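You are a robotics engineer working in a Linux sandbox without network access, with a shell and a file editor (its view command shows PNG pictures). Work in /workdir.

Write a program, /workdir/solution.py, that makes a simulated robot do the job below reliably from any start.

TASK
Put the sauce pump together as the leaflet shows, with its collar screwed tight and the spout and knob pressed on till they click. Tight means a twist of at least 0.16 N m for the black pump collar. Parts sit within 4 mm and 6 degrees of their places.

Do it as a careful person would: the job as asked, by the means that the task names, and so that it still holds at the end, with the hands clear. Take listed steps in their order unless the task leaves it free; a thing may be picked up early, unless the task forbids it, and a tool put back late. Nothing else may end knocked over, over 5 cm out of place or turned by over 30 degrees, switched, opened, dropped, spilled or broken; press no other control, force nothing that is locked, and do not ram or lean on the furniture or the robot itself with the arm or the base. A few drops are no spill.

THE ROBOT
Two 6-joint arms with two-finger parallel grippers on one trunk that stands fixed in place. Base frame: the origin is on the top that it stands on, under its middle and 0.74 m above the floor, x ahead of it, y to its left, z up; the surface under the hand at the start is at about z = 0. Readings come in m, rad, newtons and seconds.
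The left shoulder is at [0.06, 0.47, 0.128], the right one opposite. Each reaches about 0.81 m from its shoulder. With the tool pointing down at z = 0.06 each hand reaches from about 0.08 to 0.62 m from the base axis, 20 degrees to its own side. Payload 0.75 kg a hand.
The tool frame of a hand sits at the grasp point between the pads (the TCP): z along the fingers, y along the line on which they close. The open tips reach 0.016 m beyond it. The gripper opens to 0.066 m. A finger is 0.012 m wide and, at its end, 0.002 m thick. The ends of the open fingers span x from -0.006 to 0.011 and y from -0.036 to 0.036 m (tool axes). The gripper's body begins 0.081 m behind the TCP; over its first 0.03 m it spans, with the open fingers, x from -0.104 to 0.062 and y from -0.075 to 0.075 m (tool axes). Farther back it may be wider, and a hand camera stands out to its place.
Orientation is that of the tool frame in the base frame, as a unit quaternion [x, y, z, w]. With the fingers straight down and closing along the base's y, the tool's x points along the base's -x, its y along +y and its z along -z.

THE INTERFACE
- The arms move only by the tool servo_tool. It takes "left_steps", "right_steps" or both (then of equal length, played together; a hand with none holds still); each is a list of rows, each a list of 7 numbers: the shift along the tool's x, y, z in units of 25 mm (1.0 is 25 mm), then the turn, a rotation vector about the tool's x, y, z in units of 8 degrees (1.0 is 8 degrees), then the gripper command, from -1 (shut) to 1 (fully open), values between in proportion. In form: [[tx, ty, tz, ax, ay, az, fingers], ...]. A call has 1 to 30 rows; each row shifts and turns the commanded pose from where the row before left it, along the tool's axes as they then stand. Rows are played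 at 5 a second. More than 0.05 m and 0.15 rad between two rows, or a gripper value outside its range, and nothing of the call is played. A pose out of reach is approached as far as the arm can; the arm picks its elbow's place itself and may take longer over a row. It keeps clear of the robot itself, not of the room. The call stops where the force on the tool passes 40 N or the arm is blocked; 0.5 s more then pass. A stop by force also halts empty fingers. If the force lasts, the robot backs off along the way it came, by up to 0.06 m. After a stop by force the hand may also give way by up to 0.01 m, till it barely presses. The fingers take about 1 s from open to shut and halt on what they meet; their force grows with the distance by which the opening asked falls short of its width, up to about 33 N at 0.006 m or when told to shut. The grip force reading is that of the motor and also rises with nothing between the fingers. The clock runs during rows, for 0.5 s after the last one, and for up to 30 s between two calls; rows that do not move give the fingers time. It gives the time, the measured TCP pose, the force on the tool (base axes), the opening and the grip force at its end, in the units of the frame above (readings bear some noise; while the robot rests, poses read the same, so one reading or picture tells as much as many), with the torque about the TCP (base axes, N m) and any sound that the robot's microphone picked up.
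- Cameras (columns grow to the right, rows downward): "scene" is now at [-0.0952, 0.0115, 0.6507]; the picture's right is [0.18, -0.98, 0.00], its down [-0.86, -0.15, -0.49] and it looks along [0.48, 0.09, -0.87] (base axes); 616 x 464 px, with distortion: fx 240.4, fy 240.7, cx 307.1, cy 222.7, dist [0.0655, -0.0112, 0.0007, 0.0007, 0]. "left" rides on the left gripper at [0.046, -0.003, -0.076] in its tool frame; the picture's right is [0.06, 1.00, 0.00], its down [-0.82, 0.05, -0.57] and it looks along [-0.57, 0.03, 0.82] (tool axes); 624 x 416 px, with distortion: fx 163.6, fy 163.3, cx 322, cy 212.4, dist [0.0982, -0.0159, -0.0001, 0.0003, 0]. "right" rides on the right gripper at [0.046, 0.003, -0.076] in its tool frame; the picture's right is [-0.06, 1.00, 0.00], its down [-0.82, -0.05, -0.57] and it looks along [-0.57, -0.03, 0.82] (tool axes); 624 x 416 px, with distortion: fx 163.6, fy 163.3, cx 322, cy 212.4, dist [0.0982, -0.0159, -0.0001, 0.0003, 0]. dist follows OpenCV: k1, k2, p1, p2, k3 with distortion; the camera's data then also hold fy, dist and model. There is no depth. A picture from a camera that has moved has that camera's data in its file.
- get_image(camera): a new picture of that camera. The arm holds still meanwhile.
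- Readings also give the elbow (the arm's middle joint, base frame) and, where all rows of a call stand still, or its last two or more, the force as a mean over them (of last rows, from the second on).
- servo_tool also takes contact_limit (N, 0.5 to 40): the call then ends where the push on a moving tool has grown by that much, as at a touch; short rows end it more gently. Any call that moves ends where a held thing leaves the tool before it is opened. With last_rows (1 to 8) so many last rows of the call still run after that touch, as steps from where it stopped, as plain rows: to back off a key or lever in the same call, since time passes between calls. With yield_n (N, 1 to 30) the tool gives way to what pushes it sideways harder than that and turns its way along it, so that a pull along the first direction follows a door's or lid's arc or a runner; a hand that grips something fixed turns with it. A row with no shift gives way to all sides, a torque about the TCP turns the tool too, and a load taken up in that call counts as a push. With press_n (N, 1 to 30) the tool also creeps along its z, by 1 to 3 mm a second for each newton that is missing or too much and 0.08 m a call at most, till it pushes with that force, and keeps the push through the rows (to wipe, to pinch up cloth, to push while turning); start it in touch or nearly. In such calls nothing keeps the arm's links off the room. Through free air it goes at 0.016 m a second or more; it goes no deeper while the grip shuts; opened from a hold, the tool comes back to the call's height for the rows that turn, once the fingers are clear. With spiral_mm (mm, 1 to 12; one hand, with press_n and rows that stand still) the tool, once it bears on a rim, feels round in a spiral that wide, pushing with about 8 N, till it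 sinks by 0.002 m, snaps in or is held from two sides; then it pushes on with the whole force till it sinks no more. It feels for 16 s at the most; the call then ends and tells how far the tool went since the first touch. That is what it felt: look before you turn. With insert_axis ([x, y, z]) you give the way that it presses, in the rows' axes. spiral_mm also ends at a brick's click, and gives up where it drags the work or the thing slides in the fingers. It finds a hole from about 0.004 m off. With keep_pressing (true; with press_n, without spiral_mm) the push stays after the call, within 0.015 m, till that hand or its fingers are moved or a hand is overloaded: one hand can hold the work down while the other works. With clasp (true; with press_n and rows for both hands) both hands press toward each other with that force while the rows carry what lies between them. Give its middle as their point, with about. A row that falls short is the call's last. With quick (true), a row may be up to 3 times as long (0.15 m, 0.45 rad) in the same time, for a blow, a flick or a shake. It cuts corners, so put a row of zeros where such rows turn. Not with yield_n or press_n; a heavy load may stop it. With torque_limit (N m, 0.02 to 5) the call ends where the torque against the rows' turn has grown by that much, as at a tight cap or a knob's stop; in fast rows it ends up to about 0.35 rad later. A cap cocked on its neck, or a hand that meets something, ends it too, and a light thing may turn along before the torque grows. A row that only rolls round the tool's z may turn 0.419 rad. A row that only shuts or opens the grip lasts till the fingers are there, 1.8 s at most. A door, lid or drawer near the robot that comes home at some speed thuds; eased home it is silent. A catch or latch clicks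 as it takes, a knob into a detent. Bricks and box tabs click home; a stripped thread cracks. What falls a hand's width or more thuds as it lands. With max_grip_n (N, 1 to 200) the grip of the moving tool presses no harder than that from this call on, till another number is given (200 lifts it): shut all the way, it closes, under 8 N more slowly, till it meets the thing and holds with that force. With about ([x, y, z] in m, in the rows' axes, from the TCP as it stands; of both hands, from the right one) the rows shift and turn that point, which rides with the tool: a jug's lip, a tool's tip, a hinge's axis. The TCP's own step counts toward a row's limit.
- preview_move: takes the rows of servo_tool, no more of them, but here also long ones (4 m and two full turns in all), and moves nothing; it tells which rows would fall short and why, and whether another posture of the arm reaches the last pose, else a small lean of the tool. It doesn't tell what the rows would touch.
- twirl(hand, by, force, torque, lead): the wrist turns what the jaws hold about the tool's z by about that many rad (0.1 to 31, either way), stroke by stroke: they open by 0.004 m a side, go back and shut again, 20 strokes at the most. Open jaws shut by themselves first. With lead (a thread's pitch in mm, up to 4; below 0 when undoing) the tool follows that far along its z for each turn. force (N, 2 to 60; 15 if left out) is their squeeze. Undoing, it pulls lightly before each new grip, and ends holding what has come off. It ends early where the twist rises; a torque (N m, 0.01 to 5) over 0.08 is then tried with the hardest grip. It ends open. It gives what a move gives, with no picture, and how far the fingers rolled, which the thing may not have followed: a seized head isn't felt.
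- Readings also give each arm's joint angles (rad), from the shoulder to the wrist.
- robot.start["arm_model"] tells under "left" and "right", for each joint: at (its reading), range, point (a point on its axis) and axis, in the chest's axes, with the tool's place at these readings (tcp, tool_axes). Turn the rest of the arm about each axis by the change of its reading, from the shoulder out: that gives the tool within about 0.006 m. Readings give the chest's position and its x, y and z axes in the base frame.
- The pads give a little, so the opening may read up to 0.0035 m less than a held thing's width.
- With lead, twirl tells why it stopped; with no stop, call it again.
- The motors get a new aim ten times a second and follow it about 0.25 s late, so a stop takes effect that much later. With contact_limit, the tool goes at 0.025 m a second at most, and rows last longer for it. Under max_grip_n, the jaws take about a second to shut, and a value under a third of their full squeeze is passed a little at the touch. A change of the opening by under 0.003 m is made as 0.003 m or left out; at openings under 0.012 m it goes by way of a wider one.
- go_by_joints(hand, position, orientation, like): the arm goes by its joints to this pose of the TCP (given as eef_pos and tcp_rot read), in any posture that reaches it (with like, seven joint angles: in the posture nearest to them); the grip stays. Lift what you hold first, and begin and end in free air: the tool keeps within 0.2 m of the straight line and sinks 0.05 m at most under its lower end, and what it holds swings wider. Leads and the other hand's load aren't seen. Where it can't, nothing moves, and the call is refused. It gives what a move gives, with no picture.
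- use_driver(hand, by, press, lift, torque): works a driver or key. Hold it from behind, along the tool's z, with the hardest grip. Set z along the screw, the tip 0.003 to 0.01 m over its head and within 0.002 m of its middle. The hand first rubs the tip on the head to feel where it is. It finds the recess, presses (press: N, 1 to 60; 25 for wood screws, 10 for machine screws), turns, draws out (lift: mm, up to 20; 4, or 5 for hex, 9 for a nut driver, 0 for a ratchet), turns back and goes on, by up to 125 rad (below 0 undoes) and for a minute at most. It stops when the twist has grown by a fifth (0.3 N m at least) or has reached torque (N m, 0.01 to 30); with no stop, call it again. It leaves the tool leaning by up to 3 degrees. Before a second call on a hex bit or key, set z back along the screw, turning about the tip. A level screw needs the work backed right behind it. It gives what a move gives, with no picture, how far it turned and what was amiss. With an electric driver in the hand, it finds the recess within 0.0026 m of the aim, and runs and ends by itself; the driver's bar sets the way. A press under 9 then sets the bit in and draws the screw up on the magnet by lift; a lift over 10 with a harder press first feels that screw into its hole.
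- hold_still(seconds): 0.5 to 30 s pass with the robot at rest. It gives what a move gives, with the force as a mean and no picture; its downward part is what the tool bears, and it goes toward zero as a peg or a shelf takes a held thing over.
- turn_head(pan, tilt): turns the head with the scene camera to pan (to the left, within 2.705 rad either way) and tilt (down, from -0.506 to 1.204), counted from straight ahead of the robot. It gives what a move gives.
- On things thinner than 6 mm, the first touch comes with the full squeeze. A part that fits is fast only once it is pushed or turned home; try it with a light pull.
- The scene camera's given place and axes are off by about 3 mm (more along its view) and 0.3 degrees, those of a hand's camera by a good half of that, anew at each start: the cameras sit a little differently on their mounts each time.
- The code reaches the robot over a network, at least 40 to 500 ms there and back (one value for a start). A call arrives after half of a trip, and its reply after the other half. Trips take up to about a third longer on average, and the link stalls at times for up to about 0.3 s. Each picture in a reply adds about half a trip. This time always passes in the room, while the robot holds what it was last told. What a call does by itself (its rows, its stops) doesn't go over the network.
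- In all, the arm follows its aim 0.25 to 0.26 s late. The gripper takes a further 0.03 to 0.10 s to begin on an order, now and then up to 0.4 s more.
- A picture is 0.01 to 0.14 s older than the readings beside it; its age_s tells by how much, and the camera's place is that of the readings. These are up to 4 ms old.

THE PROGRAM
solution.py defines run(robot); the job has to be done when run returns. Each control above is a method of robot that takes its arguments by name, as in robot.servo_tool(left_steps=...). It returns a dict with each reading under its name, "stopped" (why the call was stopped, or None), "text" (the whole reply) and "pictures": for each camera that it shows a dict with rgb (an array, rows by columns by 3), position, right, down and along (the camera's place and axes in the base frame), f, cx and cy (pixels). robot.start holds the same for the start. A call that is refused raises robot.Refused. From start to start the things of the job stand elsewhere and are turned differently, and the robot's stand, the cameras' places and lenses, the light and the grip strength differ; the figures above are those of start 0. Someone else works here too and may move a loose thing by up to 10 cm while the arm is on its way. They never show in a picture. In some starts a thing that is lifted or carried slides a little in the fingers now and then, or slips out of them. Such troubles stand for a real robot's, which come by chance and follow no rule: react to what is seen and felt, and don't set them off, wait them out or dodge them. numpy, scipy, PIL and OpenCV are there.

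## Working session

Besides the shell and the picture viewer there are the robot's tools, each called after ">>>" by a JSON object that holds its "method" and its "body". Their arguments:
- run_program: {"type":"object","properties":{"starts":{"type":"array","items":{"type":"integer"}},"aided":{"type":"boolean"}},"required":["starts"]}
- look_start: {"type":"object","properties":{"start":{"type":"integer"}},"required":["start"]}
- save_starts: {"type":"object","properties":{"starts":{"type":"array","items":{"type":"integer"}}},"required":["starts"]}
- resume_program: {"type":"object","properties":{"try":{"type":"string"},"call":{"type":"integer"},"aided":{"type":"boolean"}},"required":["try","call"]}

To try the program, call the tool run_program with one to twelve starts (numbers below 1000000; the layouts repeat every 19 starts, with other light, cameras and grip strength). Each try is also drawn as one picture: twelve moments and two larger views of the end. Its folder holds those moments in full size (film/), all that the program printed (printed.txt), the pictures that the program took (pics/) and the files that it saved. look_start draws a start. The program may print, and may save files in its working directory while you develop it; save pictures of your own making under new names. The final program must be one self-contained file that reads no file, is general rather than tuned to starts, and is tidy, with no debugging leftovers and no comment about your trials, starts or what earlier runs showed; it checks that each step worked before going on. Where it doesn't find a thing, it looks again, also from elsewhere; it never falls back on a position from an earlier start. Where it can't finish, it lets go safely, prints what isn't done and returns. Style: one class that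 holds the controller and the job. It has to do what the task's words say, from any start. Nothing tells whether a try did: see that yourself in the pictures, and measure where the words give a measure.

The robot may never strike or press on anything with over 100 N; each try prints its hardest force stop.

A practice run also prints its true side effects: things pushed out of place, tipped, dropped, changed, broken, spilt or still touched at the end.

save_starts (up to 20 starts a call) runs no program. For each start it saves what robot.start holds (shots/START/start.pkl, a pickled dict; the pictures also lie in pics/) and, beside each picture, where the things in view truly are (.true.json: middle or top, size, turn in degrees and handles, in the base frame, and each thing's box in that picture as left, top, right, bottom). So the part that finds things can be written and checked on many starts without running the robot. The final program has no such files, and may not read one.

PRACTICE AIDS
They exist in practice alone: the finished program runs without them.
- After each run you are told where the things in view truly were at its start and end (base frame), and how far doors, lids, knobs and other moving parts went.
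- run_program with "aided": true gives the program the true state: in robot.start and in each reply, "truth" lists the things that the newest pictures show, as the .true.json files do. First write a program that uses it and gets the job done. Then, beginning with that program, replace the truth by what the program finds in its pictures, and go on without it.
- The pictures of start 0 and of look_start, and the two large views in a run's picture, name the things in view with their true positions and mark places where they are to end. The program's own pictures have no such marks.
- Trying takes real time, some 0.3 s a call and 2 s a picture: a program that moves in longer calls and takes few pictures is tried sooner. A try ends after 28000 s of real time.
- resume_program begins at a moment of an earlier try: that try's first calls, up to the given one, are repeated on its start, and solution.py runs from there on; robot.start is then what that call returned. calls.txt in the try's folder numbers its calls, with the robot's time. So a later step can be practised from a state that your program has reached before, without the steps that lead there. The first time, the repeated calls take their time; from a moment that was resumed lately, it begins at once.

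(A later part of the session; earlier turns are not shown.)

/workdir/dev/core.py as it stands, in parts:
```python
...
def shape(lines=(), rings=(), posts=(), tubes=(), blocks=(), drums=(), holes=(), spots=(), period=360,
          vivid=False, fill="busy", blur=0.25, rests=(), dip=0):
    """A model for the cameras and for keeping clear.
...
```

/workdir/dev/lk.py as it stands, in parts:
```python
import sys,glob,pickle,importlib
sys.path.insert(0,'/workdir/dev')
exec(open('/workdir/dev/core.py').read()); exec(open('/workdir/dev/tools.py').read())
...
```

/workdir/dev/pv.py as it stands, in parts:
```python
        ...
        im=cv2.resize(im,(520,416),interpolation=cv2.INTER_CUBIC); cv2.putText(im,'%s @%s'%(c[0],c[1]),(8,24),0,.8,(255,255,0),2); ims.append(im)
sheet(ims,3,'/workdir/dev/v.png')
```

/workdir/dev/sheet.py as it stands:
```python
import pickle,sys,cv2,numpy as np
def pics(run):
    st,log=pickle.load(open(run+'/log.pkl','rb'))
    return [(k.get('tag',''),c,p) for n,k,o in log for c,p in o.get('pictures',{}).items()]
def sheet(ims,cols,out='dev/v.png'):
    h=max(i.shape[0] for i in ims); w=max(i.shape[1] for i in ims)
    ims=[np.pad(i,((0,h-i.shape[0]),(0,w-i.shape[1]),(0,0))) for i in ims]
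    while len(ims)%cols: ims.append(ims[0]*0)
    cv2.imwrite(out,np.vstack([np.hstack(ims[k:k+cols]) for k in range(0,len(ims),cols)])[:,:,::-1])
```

```bash
cd /workdir; grep -v "None stops" runs/058_start119/log.txt | awk '$1>=120 && $1<=215' | grep -v "plan\|goals\|ground" | cut -c1-175 | sed 's/well:[0-9.]* //; s/leaflet:[0-9.]* //; s/holder:[0-9.]* //; s/  */ /g' | head -150
```

```text
120 248 glide left z 331.2 err [-0.8 -1.5 1.1] 0.1 F [ 3.1 -0.7 2. ] w 64.4 T -0.02
120 248 travel right [275.9 -223.5 188.4 y53 l157.5]
121 252 glide right z 186.5 err [-0.3 0.4 -1.8] 0.4 F [ 0.9 -0.2 2.8] w 32.0 T -0.04
122 252 look right lid:0.87 plunger:0.88 spout:0.84 | err plunger(-0.8 0.3 -0.2 0.0 0.2) holder(-0.6 -0.3 0.0 -0.2 0.0)
122 252 on holder plunger [-29.9 0.1 5.8 y-0 l0.2]
123 255 glide right z 164.6 err [ 0.1 -1. 0.8] 0.5 F [ 1.4 -0.4 3.7] w 32.0 T -0.04
124 255 look right lid:0.88 plunger:0.88 spout:0.83 | err plunger(-0.9 0.3 -0.0 0.0 0.1) holder(-0.8 -0.3 0.0 -0.3 0.0)
124 255 on holder plunger [-30.0 0.1 6.0 y-0 l0.1]
125 258 glide right z 143.8 err [-0.1 0. 0.2] 0.2 F [0.6 0.6 4. ] w 32.0 T 0.03
126 259 glide right z 138.6 err [0.4 0.6 0.6] 0.1 F [0.3 0.3 2.9] w 32.0 T 0.03
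127 259 look right body:0.91 lid:0.87 plunger:0.86 spout:0.82 | err plunger(-0.9 0.2 0.1 0.0 0.1) holder(-0.8 -0.4 0.0 -0.3 0.0)
127 259 on holder plunger [-30.0 0.1 6.1 y-0 l0.1]
128 263 squeeze right 0 -> 10.9 33.1
128 263 raise_hand right 0.045
129 265 push right z 180.8 err [-0.3 -0. -1. ] 0.3 F [ 1.2 1.6 -6.1] w 10.9 T 0.01
130 265 look right body:0.88 lid:0.87 plunger:0.87 spout:0.84 | err plunger(-0.3 0.4 0.2 0.0 0.4)
130 265 in hand plunger grip pt [ 2.2 -0.4 8.7] axis [-0.386 0.003 -0.922] world [287.7 -204.0 50.2 y-66 l0.4]
130 265 deliver plunger .
130 265 lower plunger {base=body cost=0.00483 hand=right}
130 265 park left
130 265 travel right [137.3 51.3 276.7 y80 l157.6]
131 271 glide right z 276.1 err [ 0.9 -0. -0.9] 0.6 F [ 2.4 15.4 5.5] w 10.9 T -0.06
132 271 look right body:0.85 lid:0.81 plunger:0.83 | err body(-0.8 -0.0 -0.1 -0.6 0.6) plunger(-0.3 1.0 1.2 0.0 0.2)
132 271 on well body [0.5 -0.4 11.9 y180 l0.6]
132 271 in hand plunger grip pt [ 2.1 -0.4 8.8] axis [-0.386 0.001 -0.922] world [139.2 53.3 145.2 y-39 l0.2]
133 271 look scene body:0.84 lid:0.87 plunger:0.79 collar:0.89 spout:0.88 knob:0.90 | err plunger(3.6 9.9 -2.5 0.0 7.5)
133 271 in hand plunger grip pt [ 0.5 -0.7 12.9] axis [-0.267 0.047 -0.963] world [147.8 70.5 143.1 y-37 l7.5]
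134 276 glide right z 276.4 err [-2.6 0.2 1. ] 0.4 F [ -2.5 -12.2 -8.4] w 10.9 T 0.03
135 277 push right z 270.5 err [ 0.7 0.2 -0.8] 0.3 F [ 2.8 17.2 6.5] w 10.9 T -0.00
136 278 push right z 267.3 err [ 0.7 -0.6 -0. ] 0.3 F [ 3.8 16.4 5.7] w 10.9 T 0.01
137 278 look right body:0.85 lid:0.80 plunger:0.68 | err body(-0.8 0.1 -0.1 -0.6 0.6) plunger(2.1 8.8 -0.9 0.0 -5.4)
137 278 on well body [0.5 -0.5 11.9 y180 l0.6]
137 278 in hand plunger grip pt [-1.1 -0.5 11.2] axis [-0.292 0.011 -0.956] world [133.2 50.2 135.2 y-42 l2.6]
137 278 !! lower Trouble('the plunger has slid in the fingers')
137 278 raise_hand right 0.01052
138 283 push right z 279.3 err [ 1.9 -0.2 1.2] 0.5 F [ -0.8 -13. -8.4] w 10.9 T 0.04
138 283 !! deliver Trouble('the plunger has slid in the fingers')
138 283 !! fit Trouble('the plunger has slid in the fingers')
138 283 back_off
138 283 fit plunger
139 283 look scene body:0.85 lid:0.86 plunger:0.59 collar:0.89 spout:0.88 knob:0.90 | err 
139 283 deliver plunger .
139 283 lower plunger {base=body cost=0.06655 hand=right}
139 283 park left
139 283 travel right [136.8 48.7 277.8 y81 l163.8]
140 284 glide right z 277.9 err [ 1.9 -0.2 0.1] 0.4 F [ 2. 15.2 6.3] w 10.9 T 0.02
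141 284 look right body:0.87 lid:0.86 plunger:0.70 | err body(-0.8 0.2 -0.1 -0.6 0.7) plunger(1.6 8.6 0.4 0.0 -5.6)
141 284 on well body [0.5 -0.5 11.9 y180 l0.7]
141 284 in hand plunger grip pt [-0.7 -0.5 10.5] axis [-0.285 0.01 -0.959] world [139.9 52.7 146.4 y-40 l0.4]
142 284 look scene body:0.87 lid:0.88 plunger:0.70 collar:0.89 spout:0.88 knob:0.89 | err plunger(1.7 8.6 -0.4 0.0 -5.6)
142 284 in hand plunger grip pt [-0.6 -0.5 10.4] axis [-0.284 0.01 -0.959] world [140.0 52.7 146.6 y-40 l0.4]
143 290 glide right z 276.6 err [-0.7 -0.6 4. ] 0.4 F [1.4 4.4 3.3] w 10.9 T 0.01
144 291 push right z 264.2 err [-1.3 1.2 -4.4] 0.5 F [ 1.8 15.5 5.4] w 10.9 T -0.00
145 293 push right z 261.8 err [-0.2 0.6 -2.8] 0.5 F [ 1.6 17.1 5.5] w 10.9 T -0.01
146 293 look right body:0.86 lid:0.86 plunger:0.68 | err body(-0.8 0.2 -0.1 -0.6 0.6) plunger(2.0 8.9 0.1 0.0 -6.2)
146 293 on well body [0.6 -0.5 11.9 y180 l0.6]
146 293 in hand plunger grip pt [-0.6 -0.5 10.4] axis [-0.284 0.009 -0.959] world [136.8 52.1 130.1 y-40 l0.8]
147 297 push right z 262.2 err [ 1.6 -0.4 -2.4] 0.3 F [1.8 9.7 2.4] w 10.9 T -0.00
148 299 push right z 263.0 err [ 0.9 -0.1 -1.6] 0.2 F [ 0.8 4.1 -1.5] w 10.9 T 0.03
149 300 push right z 268.2 err [-0.4 -0.1 3.6] 0.3 F [ 2.4 10.4 2.9] w 10.9 T 0.03
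150 301 push right z 268.1 err [0. 0.2 3.6] 0.5 F [ 2. 12. 5.2] w 10.9 T 0.01
151 302 push right z 258.7 err [-0.1 0.6 -1.9] 0.1 F [ 2.3 15.5 5.7] w 10.9 T -0.00
152 304 push right z 258.3 err [0. 0.2 1.7] 0.3 F [ 2.3 14.7 6.6] w 10.9 T -0.02
153 305 push right z 258.2 err [-0.4 -1. 5.7] 0.9 F [ 1.1 11.9 8.9] w 10.9 T -0.01
154 305 look right body:0.86 lid:0.85 plunger:0.69 | err plunger(1.4 8.6 0.5 0.0 -5.3)
154 305 in hand plunger grip pt [-0.5 -0.5 10.3] axis [-0.284 0.008 -0.959] world [137.9 53.3 126.5 y-40 l0.7]
154 305 sits plunger {base=body cost=0.06655 hand=right}
154 305 = sits False 0.0s
154 305 stir right [137.0 49.1 252.6 y81 l164.0] [137.9 53.3 126.5 y-40 l0.7] 0.0034 0
155 309 push right z 258.2 err [-0.3 -0.1 3. ] 0.4 F [ -1.3 -10.7 -2.6] w 10.9 T 0.00
156 310 push right z 258.2 err [ 0.2 -0.1 3. ] 0.4 F [ 2.6 10.7 7.7] w 10.9 T 0.04
157 312 push right z 258.2 err [-1.4 0.4 3. ] 0.5 F [-1.2 -9.3 -2.1] w 10.9 T -0.03
158 314 push right z 258.3 err [1.4 0.1 3.1] 0.4 F [ 1.8 13.4 7.5] w 10.9 T 0.06
159 316 push right z 258.2 err [-2.1 -0. 3. ] 0.4 F [-1.5 -9.9 -3.2] w 10.9 T 0.01
160 318 push right z 258.2 err [ 2.3 -0.2 3. ] 0.6 F [ 2.4 14.7 6.5] w 10.9 T 0.02
161 321 push right z 258.1 err [-3.3 0.4 2.9] 0.4 F [ -3.2 -10.5 -2.3] w 10.9 T 0.00
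162 322 push right z 258.3 err [-0.2 -0.1 3. ] 0.4 F [ 2.4 13.2 9.2] w 10.9 T 0.07
162 322 = stir [137.0 49.1 255.2 y81 l164.0] 0.1s
163 324 push right z 258.2 err [-0.4 -0.2 5. ] 0.5 F [ 1.2 14.2 7.6] w 10.9 T -0.08
164 324 look right body:0.84 lid:0.84 plunger:0.65 | err plunger(2.2 10.3 -0.3 0.0 -7.6)
164 324 in hand plunger grip pt [-0.5 -0.6 10.2] axis [-0.283 0.007 -0.959] world [137.4 53.0 126.7 y-39 l0.4]
164 324 sits plunger {base=body cost=0.06655 hand=right}
164 324 = sits False 0.0s
165 328 push right z 267.7 err [ 0.7 0.3 -1.8] 0.5 F [ -1.2 -13.5 -7.9] w 10.9 T -0.01
166 330 push right z 262.6 err [ 0.4 0.4 -2.8] 0.4 F [ 1.5 16.1 5.5] w 10.9 T -0.00
167 330 look right body:0.83 lid:0.85 plunger:0.66 | err body(-1.0 0.5 -0.1 -0.5 0.9) plunger(2.1 10.2 -0.1 0.0 -7.7)
167 330 on well body [0.9 -0.4 12.0 y180 l0.9]
167 330 in hand plunger grip pt [-0.5 -0.6 10.2] axis [-0.284 0.007 -0.959] world [138.1 51.5 130.9 y-40 l1.3]
168 334 push right z 263.2 err [-0.4 0.2 -2.3] 0.4 F [-0.4 -1. -4.6] w 10.9 T -0.02
169 335 push right z 265.7 err [-0.9 -0.3 0.2] 0.3 F [ 0.3 1.5 -2.5] w 10.9 T -0.04
170 336 push right z 266.0 err [-0.7 0.4 0.5] 0.2 F [ 2.8 14.3 6. ] w 10.9 T 0.00
171 337 push right z 266.0 err [-0.6 0.2 0.6] 0.2 F [ 2.1 14.5 5.8] w 10.9 T -0.01
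172 339 push right z 260.2 err [ 0.3 -0.1 -1.3] 0.1 F [ 3.2 15.8 5.7] w 10.9 T 0.01
173 340 push right z 258.1 err [ 0.2 -0.4 0.6] 0.2 F [ 1.7 14.6 6. ] w 10.9 T -0.01
174 341 push right z 258.1 err [ 0.2 -1.1 4.7] 0.6 F [ 2.5 12.3 5.3] w 10.9 T -0.01
175 342 push right z 257.9 err [-0.1 -0.1 8.5] 1.0 F [ 2.6 13. 8.9] w 10.9 T -0.04
176 342 look right body:0.84 lid:0.84 plunger:0.71 | err plunger(1.3 8.3 2.0 0.0 -8.0)
176 342 in hand plunger grip pt [ 2.4 -0.4 6.6] axis [-0.271 -0.005 -0.962] world [136.0 52.3 129.0 y-40 l1.0]
176 342 sits plunger {base=body cost=0.06655 hand=right}
176 342 = sits False 0.0s
176 342 stir right [136.7 49.6 249.4 y80 l164.4] [136.0 52.3 129.0 y-40 l1.0] 0.0042 0
177 347 push right z 257.8 err [0.7 1. 2.9] 0.5 F [-1.3 -9.8 -2.6] w 10.9 T 0.01
178 348 push right z 257.8 err [1.3 0.3 2.9] 0.4 F [ 2.5 13.4 8.7] w 10.9 T -0.00
179 350 push right z 257.9 err [-0.8 0.4 2.9] 0.4 F [ -1.9 -11.6 -3.2] w 10.9 T 0.01
180 351 push right z 257.9 err [2. 0.3 2.9] 0.4 F [ 2.1 15. 7.4] w 10.9 T -0.02
181 354 push right z 253.0 err [-1.2 0.1 -2. ] 0.6 F [ -2.2 -12.7 -7.7] w 10.9 T 0.02
182 355 push right z 253.2 err [ 1.3 -0.2 -1.8] 0.7 F [0.1 4.8 1.1] w 10.9 T -0.02
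182 355 = stir [136.7 49.6 255.0 y80 l164.4] 0.1s
183 357 push right z 247.4 err [ 1.4 -0.1 -0.9] 0.6 F [ -1.8 -13. -6.2] w 10.9 T 0.03
184 358 push right z 243.2 err [ 1. 0.3 -1. ] 0.6 F [ 2.2 13.5 5.4] w 10.9 T -0.01
185 359 push right z 242.4 err [ 0.9 -0.4 2.2] 0.3 F [ 3.2 12.7 5.7] w 10.9 T 0.01
186 361 push right z 242.4 err [ 0.5 -0.9 6.3] 0.5 F [ 2.4 11.7 7.7] w 10.9 T -0.03
187 361 look right body:0.80 lid:0.85 plunger:0.64 | err plunger(1.2 10.6 2.4 0.0 -12.4)
187 361 in hand plunger grip pt [ 2.8 -0.4 5.7] axis [-0.265 -0.003 -0.964] world [138.5 52.2 114.4 y-39 l0.6]
187 361 sits plunger {base=body cost=0.06655 hand=right}
187 361 = sits False 0.0s
188 366 push right z 253.2 err [-0.1 0.1 -0.5] 0.6 F [ -2. -12.8 -6.3] w 10.9 T 0.04
189 367 push right z 247.9 err [-0.6 0.8 -1.7] 0.4 F [ 2. 16.1 5. ] w 10.9 T -0.00
190 367 look right body:0.78 lid:0.86 plunger:0.64 | err body(-0.8 1.0 0.1 -0.6 1.5) plunger(2.0 11.4 2.2 0.0 -13.5)
190 367 on well body [0.9 -0.3 12.1 y180 l1.5]
190 367 in hand plunger grip pt [ 3. -0.3 5.4] axis [-0.264 -0.001 -0.964] world [136.7 52.1 120.2 y-39 l1.5]
191 372 push right z 250.4 err [-0.5 0.4 0.9] 0.3 F [ -1. -10.6 -4.1] w 10.9 T 0.05
192 373 push right z 245.2 err [-1.3 0. -0.3] 0.3 F [ 1.9 16.6 5.5] w 10.9 T 0.04
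193 375 push right z 242.6 err [-1. 0.6 1.2] 0.1 F [ 2.4 15.3 5.2] w 10.9 T -0.00
194 376 push right z 242.0 err [-1.1 -0.8 4.6] 0.4 F [ 2.5 13.7 7.2] w 10.9 T -0.02
195 376 look right body:0.77 lid:0.83 plunger:0.65 | err plunger(1.5 11.0 2.3 0.0 -14.0)
195 376 in hand plunger grip pt [ 3.1 -0. 5.1] axis [-0.262 0.002 -0.965] world [136.1 52.1 114.3 y-42 l1.0]
195 376 sits plunger {base=body cost=0.06655 hand=right}
195 376 = sits False 0.0s
195 376 stir right [138.0 55.3 237.4 y76 l166.1] [136.1 52.1 114.3 y-42 l1.0] 0.005 0
196 381 push right z 241.6 err [-0.7 -1. 2.6] 0.5 F [-1.8 -6.8 0.1] w 10.9 T -0.02
197 382 push right z 241.4 err [ 0.7 -0.9 2.3] 0.5 F [ 0.9 3.1 -0.1] w 10.9 T 0.01
198 384 push right z 241.6 err [-0.9 -0.3 2.5] 0.4 F [ -3.4 -13.1 -4. ] w 10.9 T 0.00
199 386 push right z 241.2 err [2.5 0.6 2.2] 0.5 F [ 2.9 15.6 5.3] w 10.9 T 0.02
200 388 push right z 238.6 err [-1.7 -0.1 -0.5] 0.4 F [ -2.8 -13.2 -6.2] w 10.9 T -0.01
201 390 push right z 234.5 err [ 0.8 -0.1 -4.6] 0.7 F [ 2.9 11.8 2.8] w 10.9 T 0.00
201 390 = stir [138.0 55.3 239.0 y76 l166.1] 0.1s
202 392 push right z 229.0 err [-1.6 -0.4 -0.6] 0.1 F [ 1.9 14.1 5.1] w 10.9 T -0.04
203 393 push right z 228.7 err [-0.8 -0.6 3.1] 0.2 F [-0.4 2.4 -0.5] w 10.9 T -0.03
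204 394 push right z 225.7 err [-0.4 0.3 4.1] 0.3 F [ 1.2 12.6 7.7] w 10.9 T -0.03
205 396 push right z 225.6 err [-0.5 0.2 8.1] 1.0 F [ 0.6 12. 7.8] w 10.9 T -0.08
206 396 look right body:0.67 lid:0.83 plunger:0.59 | err plunger(2.1 14.9 1.0 0.0 -18.5)
206 396 in hand plunger grip pt [ 3.3 -0. 4.9] axis [-0.258 0.002 -0.966] world [136.5 53.8 98.0 y-39 l0.5]
206 396 sits plunger {base=body cost=0.06655 hand=right}
206 396 = sits False 0.0s
207 401 push right z 239.1 err [ 2.5 -0.4 2.4] 0.5 F [-0.7 -5.2 -4.7] w 10.9 T 0.00
208 402 push right z 232.1 err [ 2.8 0.2 -0.5] 0.5 F [ 1.9 13.7 3.8] w 10.9 T -0.03
209 402 look right body:0.86 lid:0.86 plunger:0.79 | err body(-0.9 0.6 0.2 -0.6 0.9) plunger(-0.1 1.2 -0.6 0.0 -0.8)
209 402 on well body [0.8 -0.5 12.2 y-180 l0.9]
209 402 in hand plunger grip pt [ 2.6 -0.9 9.8] axis [-0.548 -0.02 -0.836] world [132.9 15.8 106.4 y-45 l19.2]
```

```bash
cd /workdir; grep -v "None stops" runs/058_start123/log.txt | awk '$1>=108 && $1<=146' | grep -v "plan\|goals\|ground" | cut -c1-195 | sed 's/well:[0-9.]* //; s/leaflet:[0-9.]* //; s/holder:[0-9.]* //; s/  */ /g' | head -70
```

```text
108 238 push right z 162.7 err [0.3 0. 0.2] 0.5 F [0.9 0.3 0.7] w 43.5 T 0.01
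109 238 look right body:0.87 lid:0.70 plunger:0.82 collar:0.86 spout:0.77 knob:0.86 | err body(0.1 1.2 1.1 -0.9 0.3) lid(0.2 0.6 0.3 -0.1 -0.9)
109 238 on well body [-0.0 -0.6 13.1 y179 l0.3]
109 238 in hand lid grip pt [ 3.5 0.5 14.3] axis [-0.249 0.017 -0.968] world [69.9 -278.8 127.3 y178 l0.1]
110 243 push right z 158.6 err [ 0.7 0.3 -0.1] 0.3 F [-0.3 1.3 1.8] w 43.5 T 0.08
111 244 push right z 155.3 err [0. 0.4 0.6] 0.3 F [ 0.6 -0.3 2.2] w 43.5 T 0.04
112 246 push right z 150.9 err [-0.9 0.1 0.2] 0.3 F [-0.1 2.2 1.6] w 43.5 T 0.01
113 247 push right z 146.7 err [ 0. -0.4 0. ] 0.2 F [-0.2 1. 2.1] w 43.5 T 0.02
114 248 push right z 143.5 err [0.4 0.2 0.8] 0.2 F [-0.6 -0.3 1.6] w 43.5 T 0.04
115 249 push right z 137.6 err [-0.2 -0. -1.1] 0.2 F [0.8 3. 0.8] w 43.5 T 0.04
116 249 look right body:0.78 lid:0.73 plunger:0.82 collar:0.85 spout:0.71 knob:0.87 | err body(0.1 1.2 1.1 -1.0 0.4) lid(0.3 1.6 0.4 0.3 -0.6)
116 249 on well body [-0.1 -0.5 13.1 y179 l0.4]
116 249 in hand lid grip pt [ 3.5 0.5 14.3] axis [-0.249 0.017 -0.968] world [69.0 -278.9 102.4 y178 l0.4]
117 255 push right z 137.1 err [-0.4 -0.2 -1.5] 0.3 F [ 1.5 4. -1.4] w 43.5 T 0.04
118 256 push right z 138.0 err [-0.3 -0.7 -0.6] 0.3 F [ 1.2 1.4 -7.5] w 43.5 T -0.00
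119 257 push right z 139.8 err [-0.3 -0.2 1.2] 0.1 F [-2.1 -3.5 -6.1] w 43.5 T 0.01
120 259 push right z 134.9 err [1.3 0.1 1.2] 0.5 F [ 0.1 -1.1 1.4] w 43.5 T -0.05
121 260 push right z 131.6 err [1.9 0.8 1.9] 0.4 F [0.7 1.2 6.7] w 43.5 T 0.05
122 261 push right z 128.0 err [0.9 1.1 2.3] 0.5 F [ 0.9 -5.4 14.1] w 43.5 T 0.05
123 262 push right z 126.3 err [1.1 1.6 4.5] 1.2 F [-0.5 -6.7 20.1] w 43.5 T -0.04
124 264 push right z 124.1 err [0.9 3. 6.3] 1.3 F [ 0.1 -9.1 21.7] w 43.5 T -0.07
125 265 push right z 121.9 err [1. 3.7 8.1] 1.2 F [-0.9 -8.3 22.7] w 43.5 T 0.02
126 266 push right z 121.0 err [ 1.3 4.1 11.1] 1.3 F [ -2.6 -10.6 32.8] w 43.5 T -0.05
127 266 look right body:0.75 lid:0.77 plunger:0.82 collar:0.83 spout:0.74 knob:0.87 | err lid(0.6 0.8 -0.1 0.4 0.3)
127 266 in hand lid grip pt [4.3 0.3 7.3] axis [-0.342 0.021 -0.939] world [70.3 -278.6 91.9 y179 l4.3]
127 266 sits lid {base=body cost=0.002854 hand=right}
127 266 = sits False 0.0s
127 266 stir right [101.4 -278.4 109.7 y94 l165.5] [70.3 -278.6 91.9 y179 l4.3] 0.0034 0.02618
128 269 push right z 121.3 err [0. 0.1 3.1] 0.6 F [ 1.4 3.8 -3. ] w 43.5 T 0.01
129 274 push right z 121.6 err [ 0.5 -0.6 3.4] 1.1 F [-1.4 -4.2 3.6] w 43.5 T -0.24
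130 279 push right z 121.8 err [-1.3 -0.5 3.6] 0.7 F [-1. 1. 2.5] w 43.5 T -0.11
131 284 push right z 121.2 err [0.8 0.4 2.9] 1.3 F [3.2 3.5 4. ] w 43.5 T 0.16
132 290 push right z 121.9 err [-1.9 -0.2 3.6] 0.9 F [-6.4 -8.7 7. ] w 43.5 T -0.17
133 295 push right z 121.1 err [2.1 0.3 2.9] 0.9 F [2.8 5.4 3.4] w 43.5 T -0.12
134 300 push right z 121.8 err [-2.4 0.2 3.5] 1.0 F [-5.1 -7.3 6.5] w 43.5 T -0.07
135 302 push right z 121.5 err [0.9 0.3 3.2] 0.5 F [2.1 4.2 4.9] w 43.5 T 0.03
135 302 = stir [101.4 -278.4 118.2 y94 l165.5] 0.1s
136 304 push right z 121.7 err [ 0.7 -0.9 4.8] 0.5 F [ 0.4 -4.4 14.6] w 43.5 T 0.03
137 304 look right body:0.79 lid:0.77 plunger:0.80 collar:0.86 spout:0.78 knob:0.88 | err lid(0.3 1.2 0.2 0.6 0.4)
137 304 in hand lid grip pt [3.8 0.3 7.5] axis [-0.408 0.023 -0.912] world [69.8 -280.0 92.3 y179 l4.4]
137 304 sits lid {base=body cost=0.002854 hand=right}
137 304 = sits False 0.0s
138 307 push right z 132.1 err [-1.1 -2.1 -1.4] 1.1 F [ 1.4 4.6 -2.8] w 43.5 T 0.09
139 309 push right z 128.6 err [-0.4 -1.7 -0.1] 0.6 F [1.4 1. 2.8] w 43.5 T 0.06
140 309 look right body:0.80 lid:0.76 plunger:0.81 collar:0.86 spout:0.74 knob:0.87 | err body(0.1 0.5 1.1 -1.2 0.4) lid(-0.1 1.1 0.2 -0.0 -0.0)
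140 309 on well body [-0.2 -1.3 13.1 y179 l0.4]
140 309 in hand lid grip pt [3.9 0.3 7.7] axis [-0.414 0.021 -0.91 ] world [68.1 -279.8 99.2 y179 l1.0]
140 309 !! lower Trouble('the lid has slid in the fingers')
140 309 raise_hand right 0.04882
141 313 push right z 175.1 err [-0.8 -1.6 -2.3] 0.8 F [ 0.4 0.6 -6.5] w 43.5 T -0.04
141 313 !! deliver Trouble('the lid has slid in the fingers')
141 313 !! fit Trouble('the lid has slid in the fingers')
141 313 back_off
141 313 fit lid
142 313 look scene body:0.91 lid:0.89 plunger:0.90 collar:0.91 spout:0.88 knob:0.91 | err 
142 313 deliver lid .
142 313 lower lid {base=body cost=0.1562 hand=right}
142 313 park left
142 313 travel right [101.4 -279.9 177.4 y93 l155.1]
143 315 glide right z 175.9 err [-1.4 -0.8 -1.6] 0.8 F [1.8 2.8 1.4] w 43.5 T 0.04
144 315 look right lid:0.66 plunger:0.80 collar:0.86 spout:0.76 | err body(1.1 -0.5 1.0 -1.0 0.6) lid(0.1 -0.2 1.2 0.5 -0.3)
144 315 on well body [-0.3 -1.1 13.0 y179 l0.6]
144 315 in hand lid grip pt [3.9 0.3 7.7] axis [-0.414 0.021 -0.91 ] world [67.5 -280.4 147.2 y178 l0.7]
145 315 look scene body:0.90 lid:0.88 plunger:0.90 collar:0.91 spout:0.88 knob:0.91 | err body(1.1 -0.5 1.0 -1.0 0.6) lid(0.0 1.1 2.1 0.4 -0.3)
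145 315 on well body [-0.3 -1.1 13.0 y179 l0.6]
145 315 in hand lid grip pt [3.9 0.3 7.7] axis [-0.415 0.021 -0.91 ] world [67.5 -280.0 147.1 y178 l0.7]
146 315 look scene body:0.90 lid:0.89 plunger:0.90 collar:0.91 spout:0.88 knob:0.91 | err lid(0.0 1.2 2.1 0.4 -0.3)
146 315 in hand lid grip pt [3.9 0.3 7.7] axis [-0.415 0.021 -0.91 ] world [67.4 -279.9 147.1 y178 l0.7]
```

```bash
cd /workdir; cat dev/tools.py | head -70; ls dev/l*.py; sed -n 1,30p dev/lk.py; python3 - <<'EOF'
import cv2,numpy as np,sys
sys.path.insert(0,'/workdir/dev')
from sheet import sheet
ims=[]
for n in (132,133,137,142):
    im=cv2.imread('/workdir/runs/058_start119/o%03d.jpg'%n)[:,:,::-1]; print(im.shape)
    im=im[280:600,420:820] if im.shape[0]==832 else im[280:600,440:840]
    im=cv2.resize(im,(800,640),interpolation=cv2.INTER_CUBIC); cv2.putText(im,str(n),(10,30),0,1,(255,255,0),2); ims.append(im)
sheet(ims,2,'/workdir/dev/v.png')
EOF
```

```text
# ---- practice only
import pickle, time, json
np.set_printoptions(precision=4, suppress=True, linewidth=200)
NAMES={'steel sauce well':'well','pump body':'body','pump lid':'lid','pump plunger':'plunger','black pump collar':'collar','pump spout':'spout','red pump knob':'knob','pump parts holder':'holder','leaflet':'leaflet'}
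CENTRE={'well':(0,0,.0475),'body':(0,0,.057),'lid':(0,0,.012),'plunger':(0,0,.072),'collar':(0,0,.01),'spout':(.0375,0,.015),'knob':(0,0,.014),'holder':(0,0,.026),'leaflet':(0,0,.1325)}
def truth_error(s,things,names=None):
    out={}
    for t in things:
        n=NAMES.get(t['name'])
        if n in s.known() and (names is None or n in names):
            T=s.pose(n); p=SHAPES[n].period
            dy=(yaw_of(T)-t['yaw']*DEG+p/2)%p-p/2 if p else 0
            out[n]=np.r_[(mapped(T,np.array(CENTRE[n]))-t['centre'])/MM,dy/DEG,lean_of(T)/DEG-t['tilt']]
    return out
def show(e): return ' '.join('%s(%s)'%(n,' '.join('%.1f'%a for a in v)) for n,v in e.items())
def overlay(s,view,k=2,names=None):
    im=cv2.resize(view.rgb.astype(np.uint8),None,fx=k,fy=k,interpolation=cv2.INTER_CUBIC)
    names=names or s.known()
    if not names: return im
    m=s.marks(view,names,s.state)
    if len(m.points):
        p=s.projected(view,m,s.state); v=getattr(view,'verdicts',{})
        for u,o in zip(p.places,m.owners):
            q=v.get(names[o]); col=(0,255,255) if q is None else (0,255,0) if q>SURE else (255,0,255)
            cv2.circle(im,tuple(int(a) for a in np.round(((u+.5)*k-.5)*8)),8,col,-1,cv2.LINE_AA,3)
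    return im
def pad(s):
    vars(s).setdefault('album',[]); vars(s).setdefault('holds',{}); vars(s).setdefault('attempts',dict.fromkeys(STEPS,1))
    if PAST_EYES[0] in s.slots: return
    n=len(s.state); m=n+6*len(PAST_EYES)
    for k,e in enumerate(PAST_EYES): s.slots[e]=slice(n+6*k,n+6*k+6)
    s.state=np.r_[s.state,np.zeros(m-n)]; c=np.zeros((m,m)); c[:n,:n]=s.cov; s.cov=c
    s.traces={k:frame(v) for k,v in s.traces.items()}
def wrapped(angle): return (angle + np.pi) % (2 * np.pi) - np.pi
dev/l1.py
dev/lf.py
dev/lf2.py
dev/lf3.py
dev/lf4.py
dev/lf5.py
dev/lib0.py
dev/lk.py
import sys,glob,pickle,importlib
sys.path.insert(0,'/workdir/dev')
exec(open('/workdir/dev/core.py').read()); exec(open('/workdir/dev/tools.py').read())
from sheet import sheet as tile
class Replay:
    def __init__(s,r): s.r=r
    def get_image(s,camera): return s.r
def load(run,n,cls=None):
    b,c,w,r=pickle.load(open('%s/look%03d.pkl'%(run,n),'rb'))
    s=(cls or PumpFitter).__new__(cls or PumpFitter); vars(s).update(b); s.robot=Replay(r); vars(s).setdefault('step',None); pad(s); return s,c,w,r
def looks(run): return sorted(int(f.split('look')[-1][:-4]) for f in glob.glob(run+'/look*.pkl'))
def crop(s,v,name,k=5,size=500,marks=True):
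    P=mapped(inverse(s.pose(v.eye))@s.pose(name),SHAPES[name].skin); u=pixels(v,P); c=(u.min(0)+u.max(0))/2; k=min(k*2,size*0.85/max(np.ptp(u,axis=0)))
    M=np.array([[k,0,size/2-k*c[0]],[0,k,size/2-k*c[1]]]); im=cv2.warpAffine(v.rgb.astype(np.uint8),M,(size,size),flags=cv2.INTER_CUBIC)
    if marks:
        m=s.marks(v,[name],s.state)
        if len(m.points):
            for p in s.projected(v,m,s.state).places: cv2.circle(im,tuple(int(a) for a in np.round((M@[*p,1])*8)),10,(0,255,0),-1,cv2.LINE_AA,3)
    return im
(832, 1248, 3)
(928, 1232, 3)
(832, 1248, 3)
(928, 1232, 3)
```

View /workdir/dev/v.png

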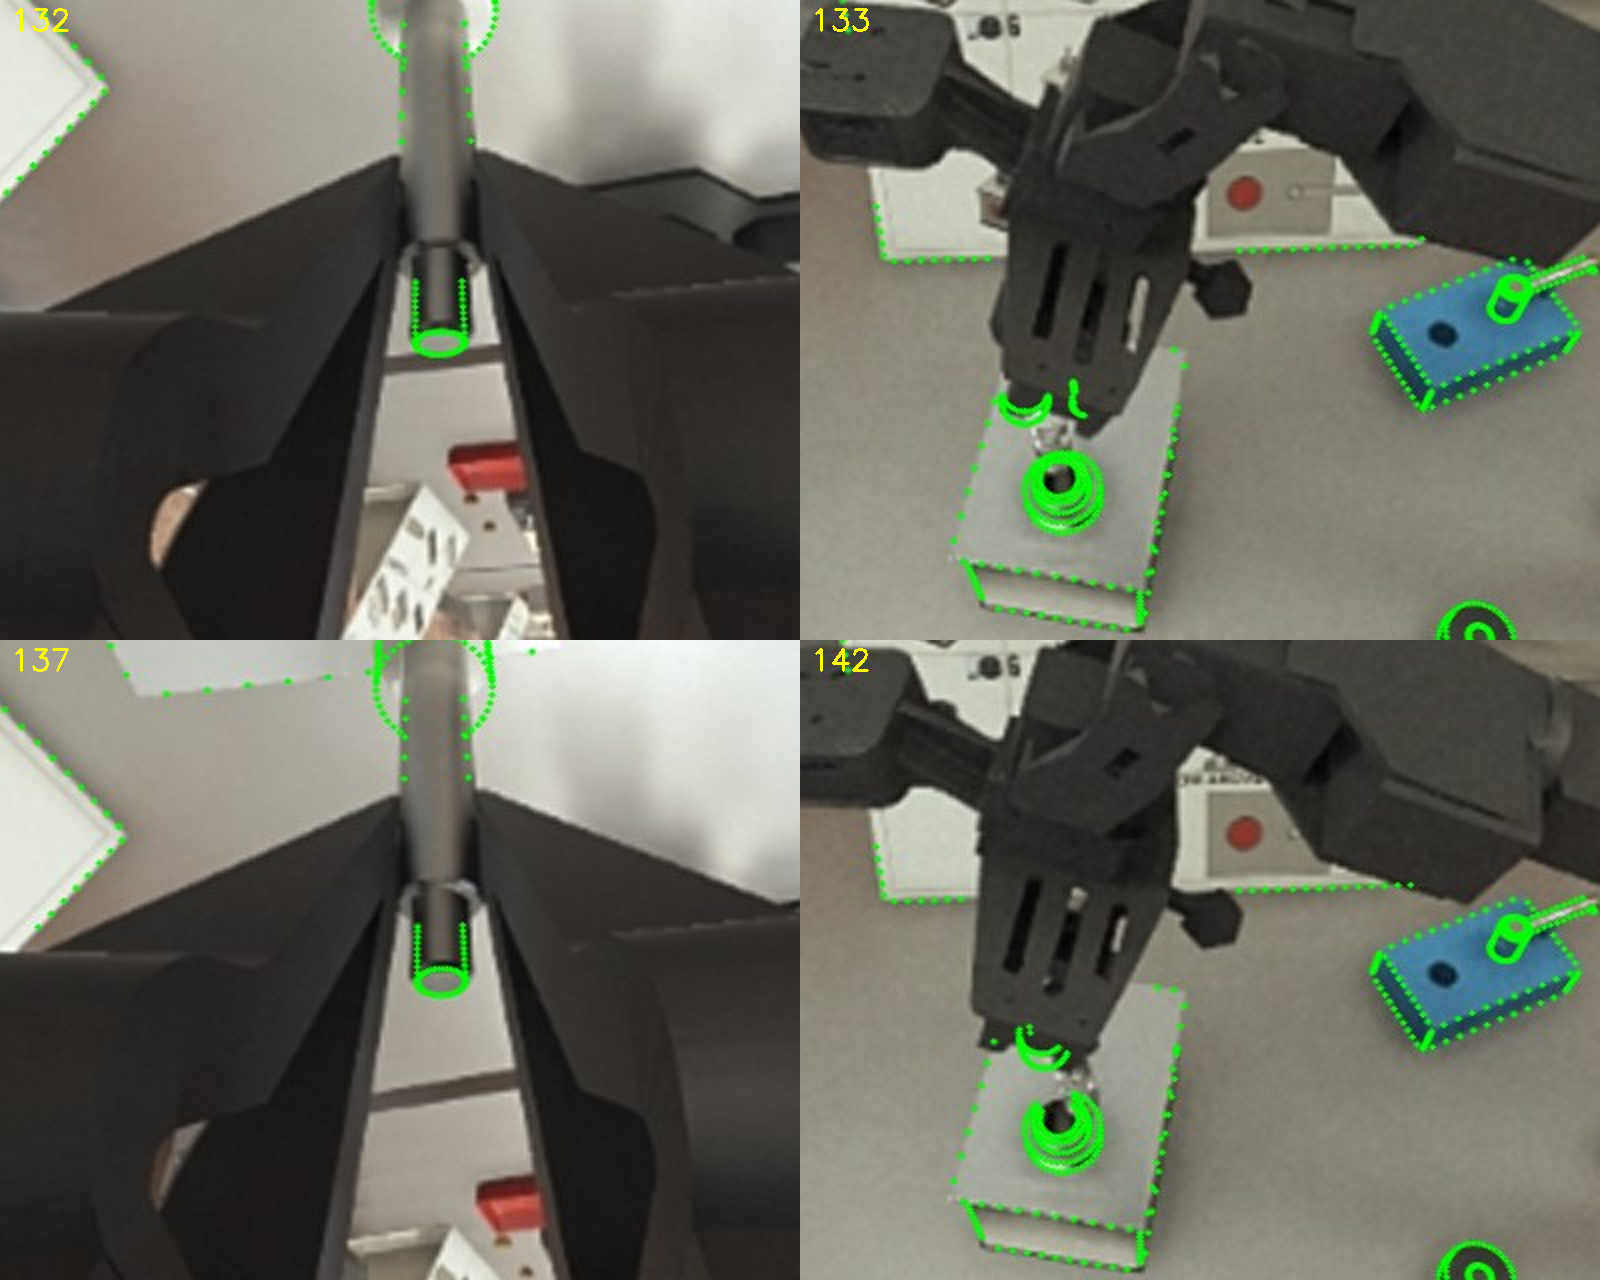

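```bash
cd /workdir && ls && ls dev src && wc -l src/*.py solution.py && cmp solution.py dev/solution_22tries.py; ls runs | tail -3
```

```text
dev
pics
runs
shots
solution.py
src
start0
dev:
a.txt
build.sh
c1.py
c2.py
c3.py
c4.py
c5.py
core.py
dbg.py
dim.json
dv.py
e1.py
e2.py
e3.py
e4.py
ed.py
f0.pkl
f1.pkl
f10.pkl
f11.pkl
f12.pkl
f13.pkl
f14.pkl
f15.pkl
f16.pkl
f17.pkl
f18.pkl
f2.pkl
f3.pkl
f4.pkl
f5.pkl
f6.pkl
f7.pkl
f8.pkl
f9.pkl
g1.py
g2.py
g3.py
g4.py
g5.py
g6.py
h1.py
h2.py
h3.out
h3.py
h4.py
h4_base.out
h4_base2.out
h4_new.out
h4_new2.out
h5.py
h6.py
h7.py
h_body.png
h_collar.png
h_knob.png
h_lid.png
h_plunger.png
h_spout.png
hunts
hunts.json
kin.py
l1.py
lf.py
lf2.py
lf3.py
lf4.py
lf5.py
lib0.py
lk.py
m0.png
m1.png
m2.png
m3.png
m4.png
mo.py
mo2.py
ol.py
ov.py
p1.py
probe.py
probe2.py
probe3.py
probe4.py
pv.py
s0.png
s1.png
s1.py
s10.png
s11.png
s12.png
s13.png
s14.png
s15.png
s16.png
s17.png
s18.png
s2.png
s2.py
s3.png
s3.py
s4.png
s4.py
s5.png
s5.py
s6.png
s6.py
s7.png
s8.png
s9.png
sd.py
sheet.py
sl.py
smoke.py
solution_046.py
solution_22tries.py
src_022
src_031
src_035
src_037
src_042
src_044
src_046
sum.sh
t1.py
t2.py
t3.py
t4.py
t5.py
t6.py
t7.py
tab.py
todo.txt
tools.py
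tr.py
u1.py
u2.py
u3.py
unused.py
v.png
v1.png
v2.png
v3.png
v4.png
v5.png
vd.py
vis.py
vs.py
x1.py
x2.py
x3.py
x4.py
x5.py
x6.py
x7.py
x8.py

src:
a_base.py
b_shapes.py
c_job.py
d_filter.py
e_vision.py
f_motion.py
g_plan.py
h_steps.py
   154 src/a_base.py
   371 src/b_shapes.py
    79 src/c_job.py
   224 src/d_filter.py
   401 src/e_vision.py
   202 src/f_motion.py
   192 src/g_plan.py
   406 src/h_steps.py
  1870 solution.py
  3899 total
058_start125
058_start126
058_start127
```

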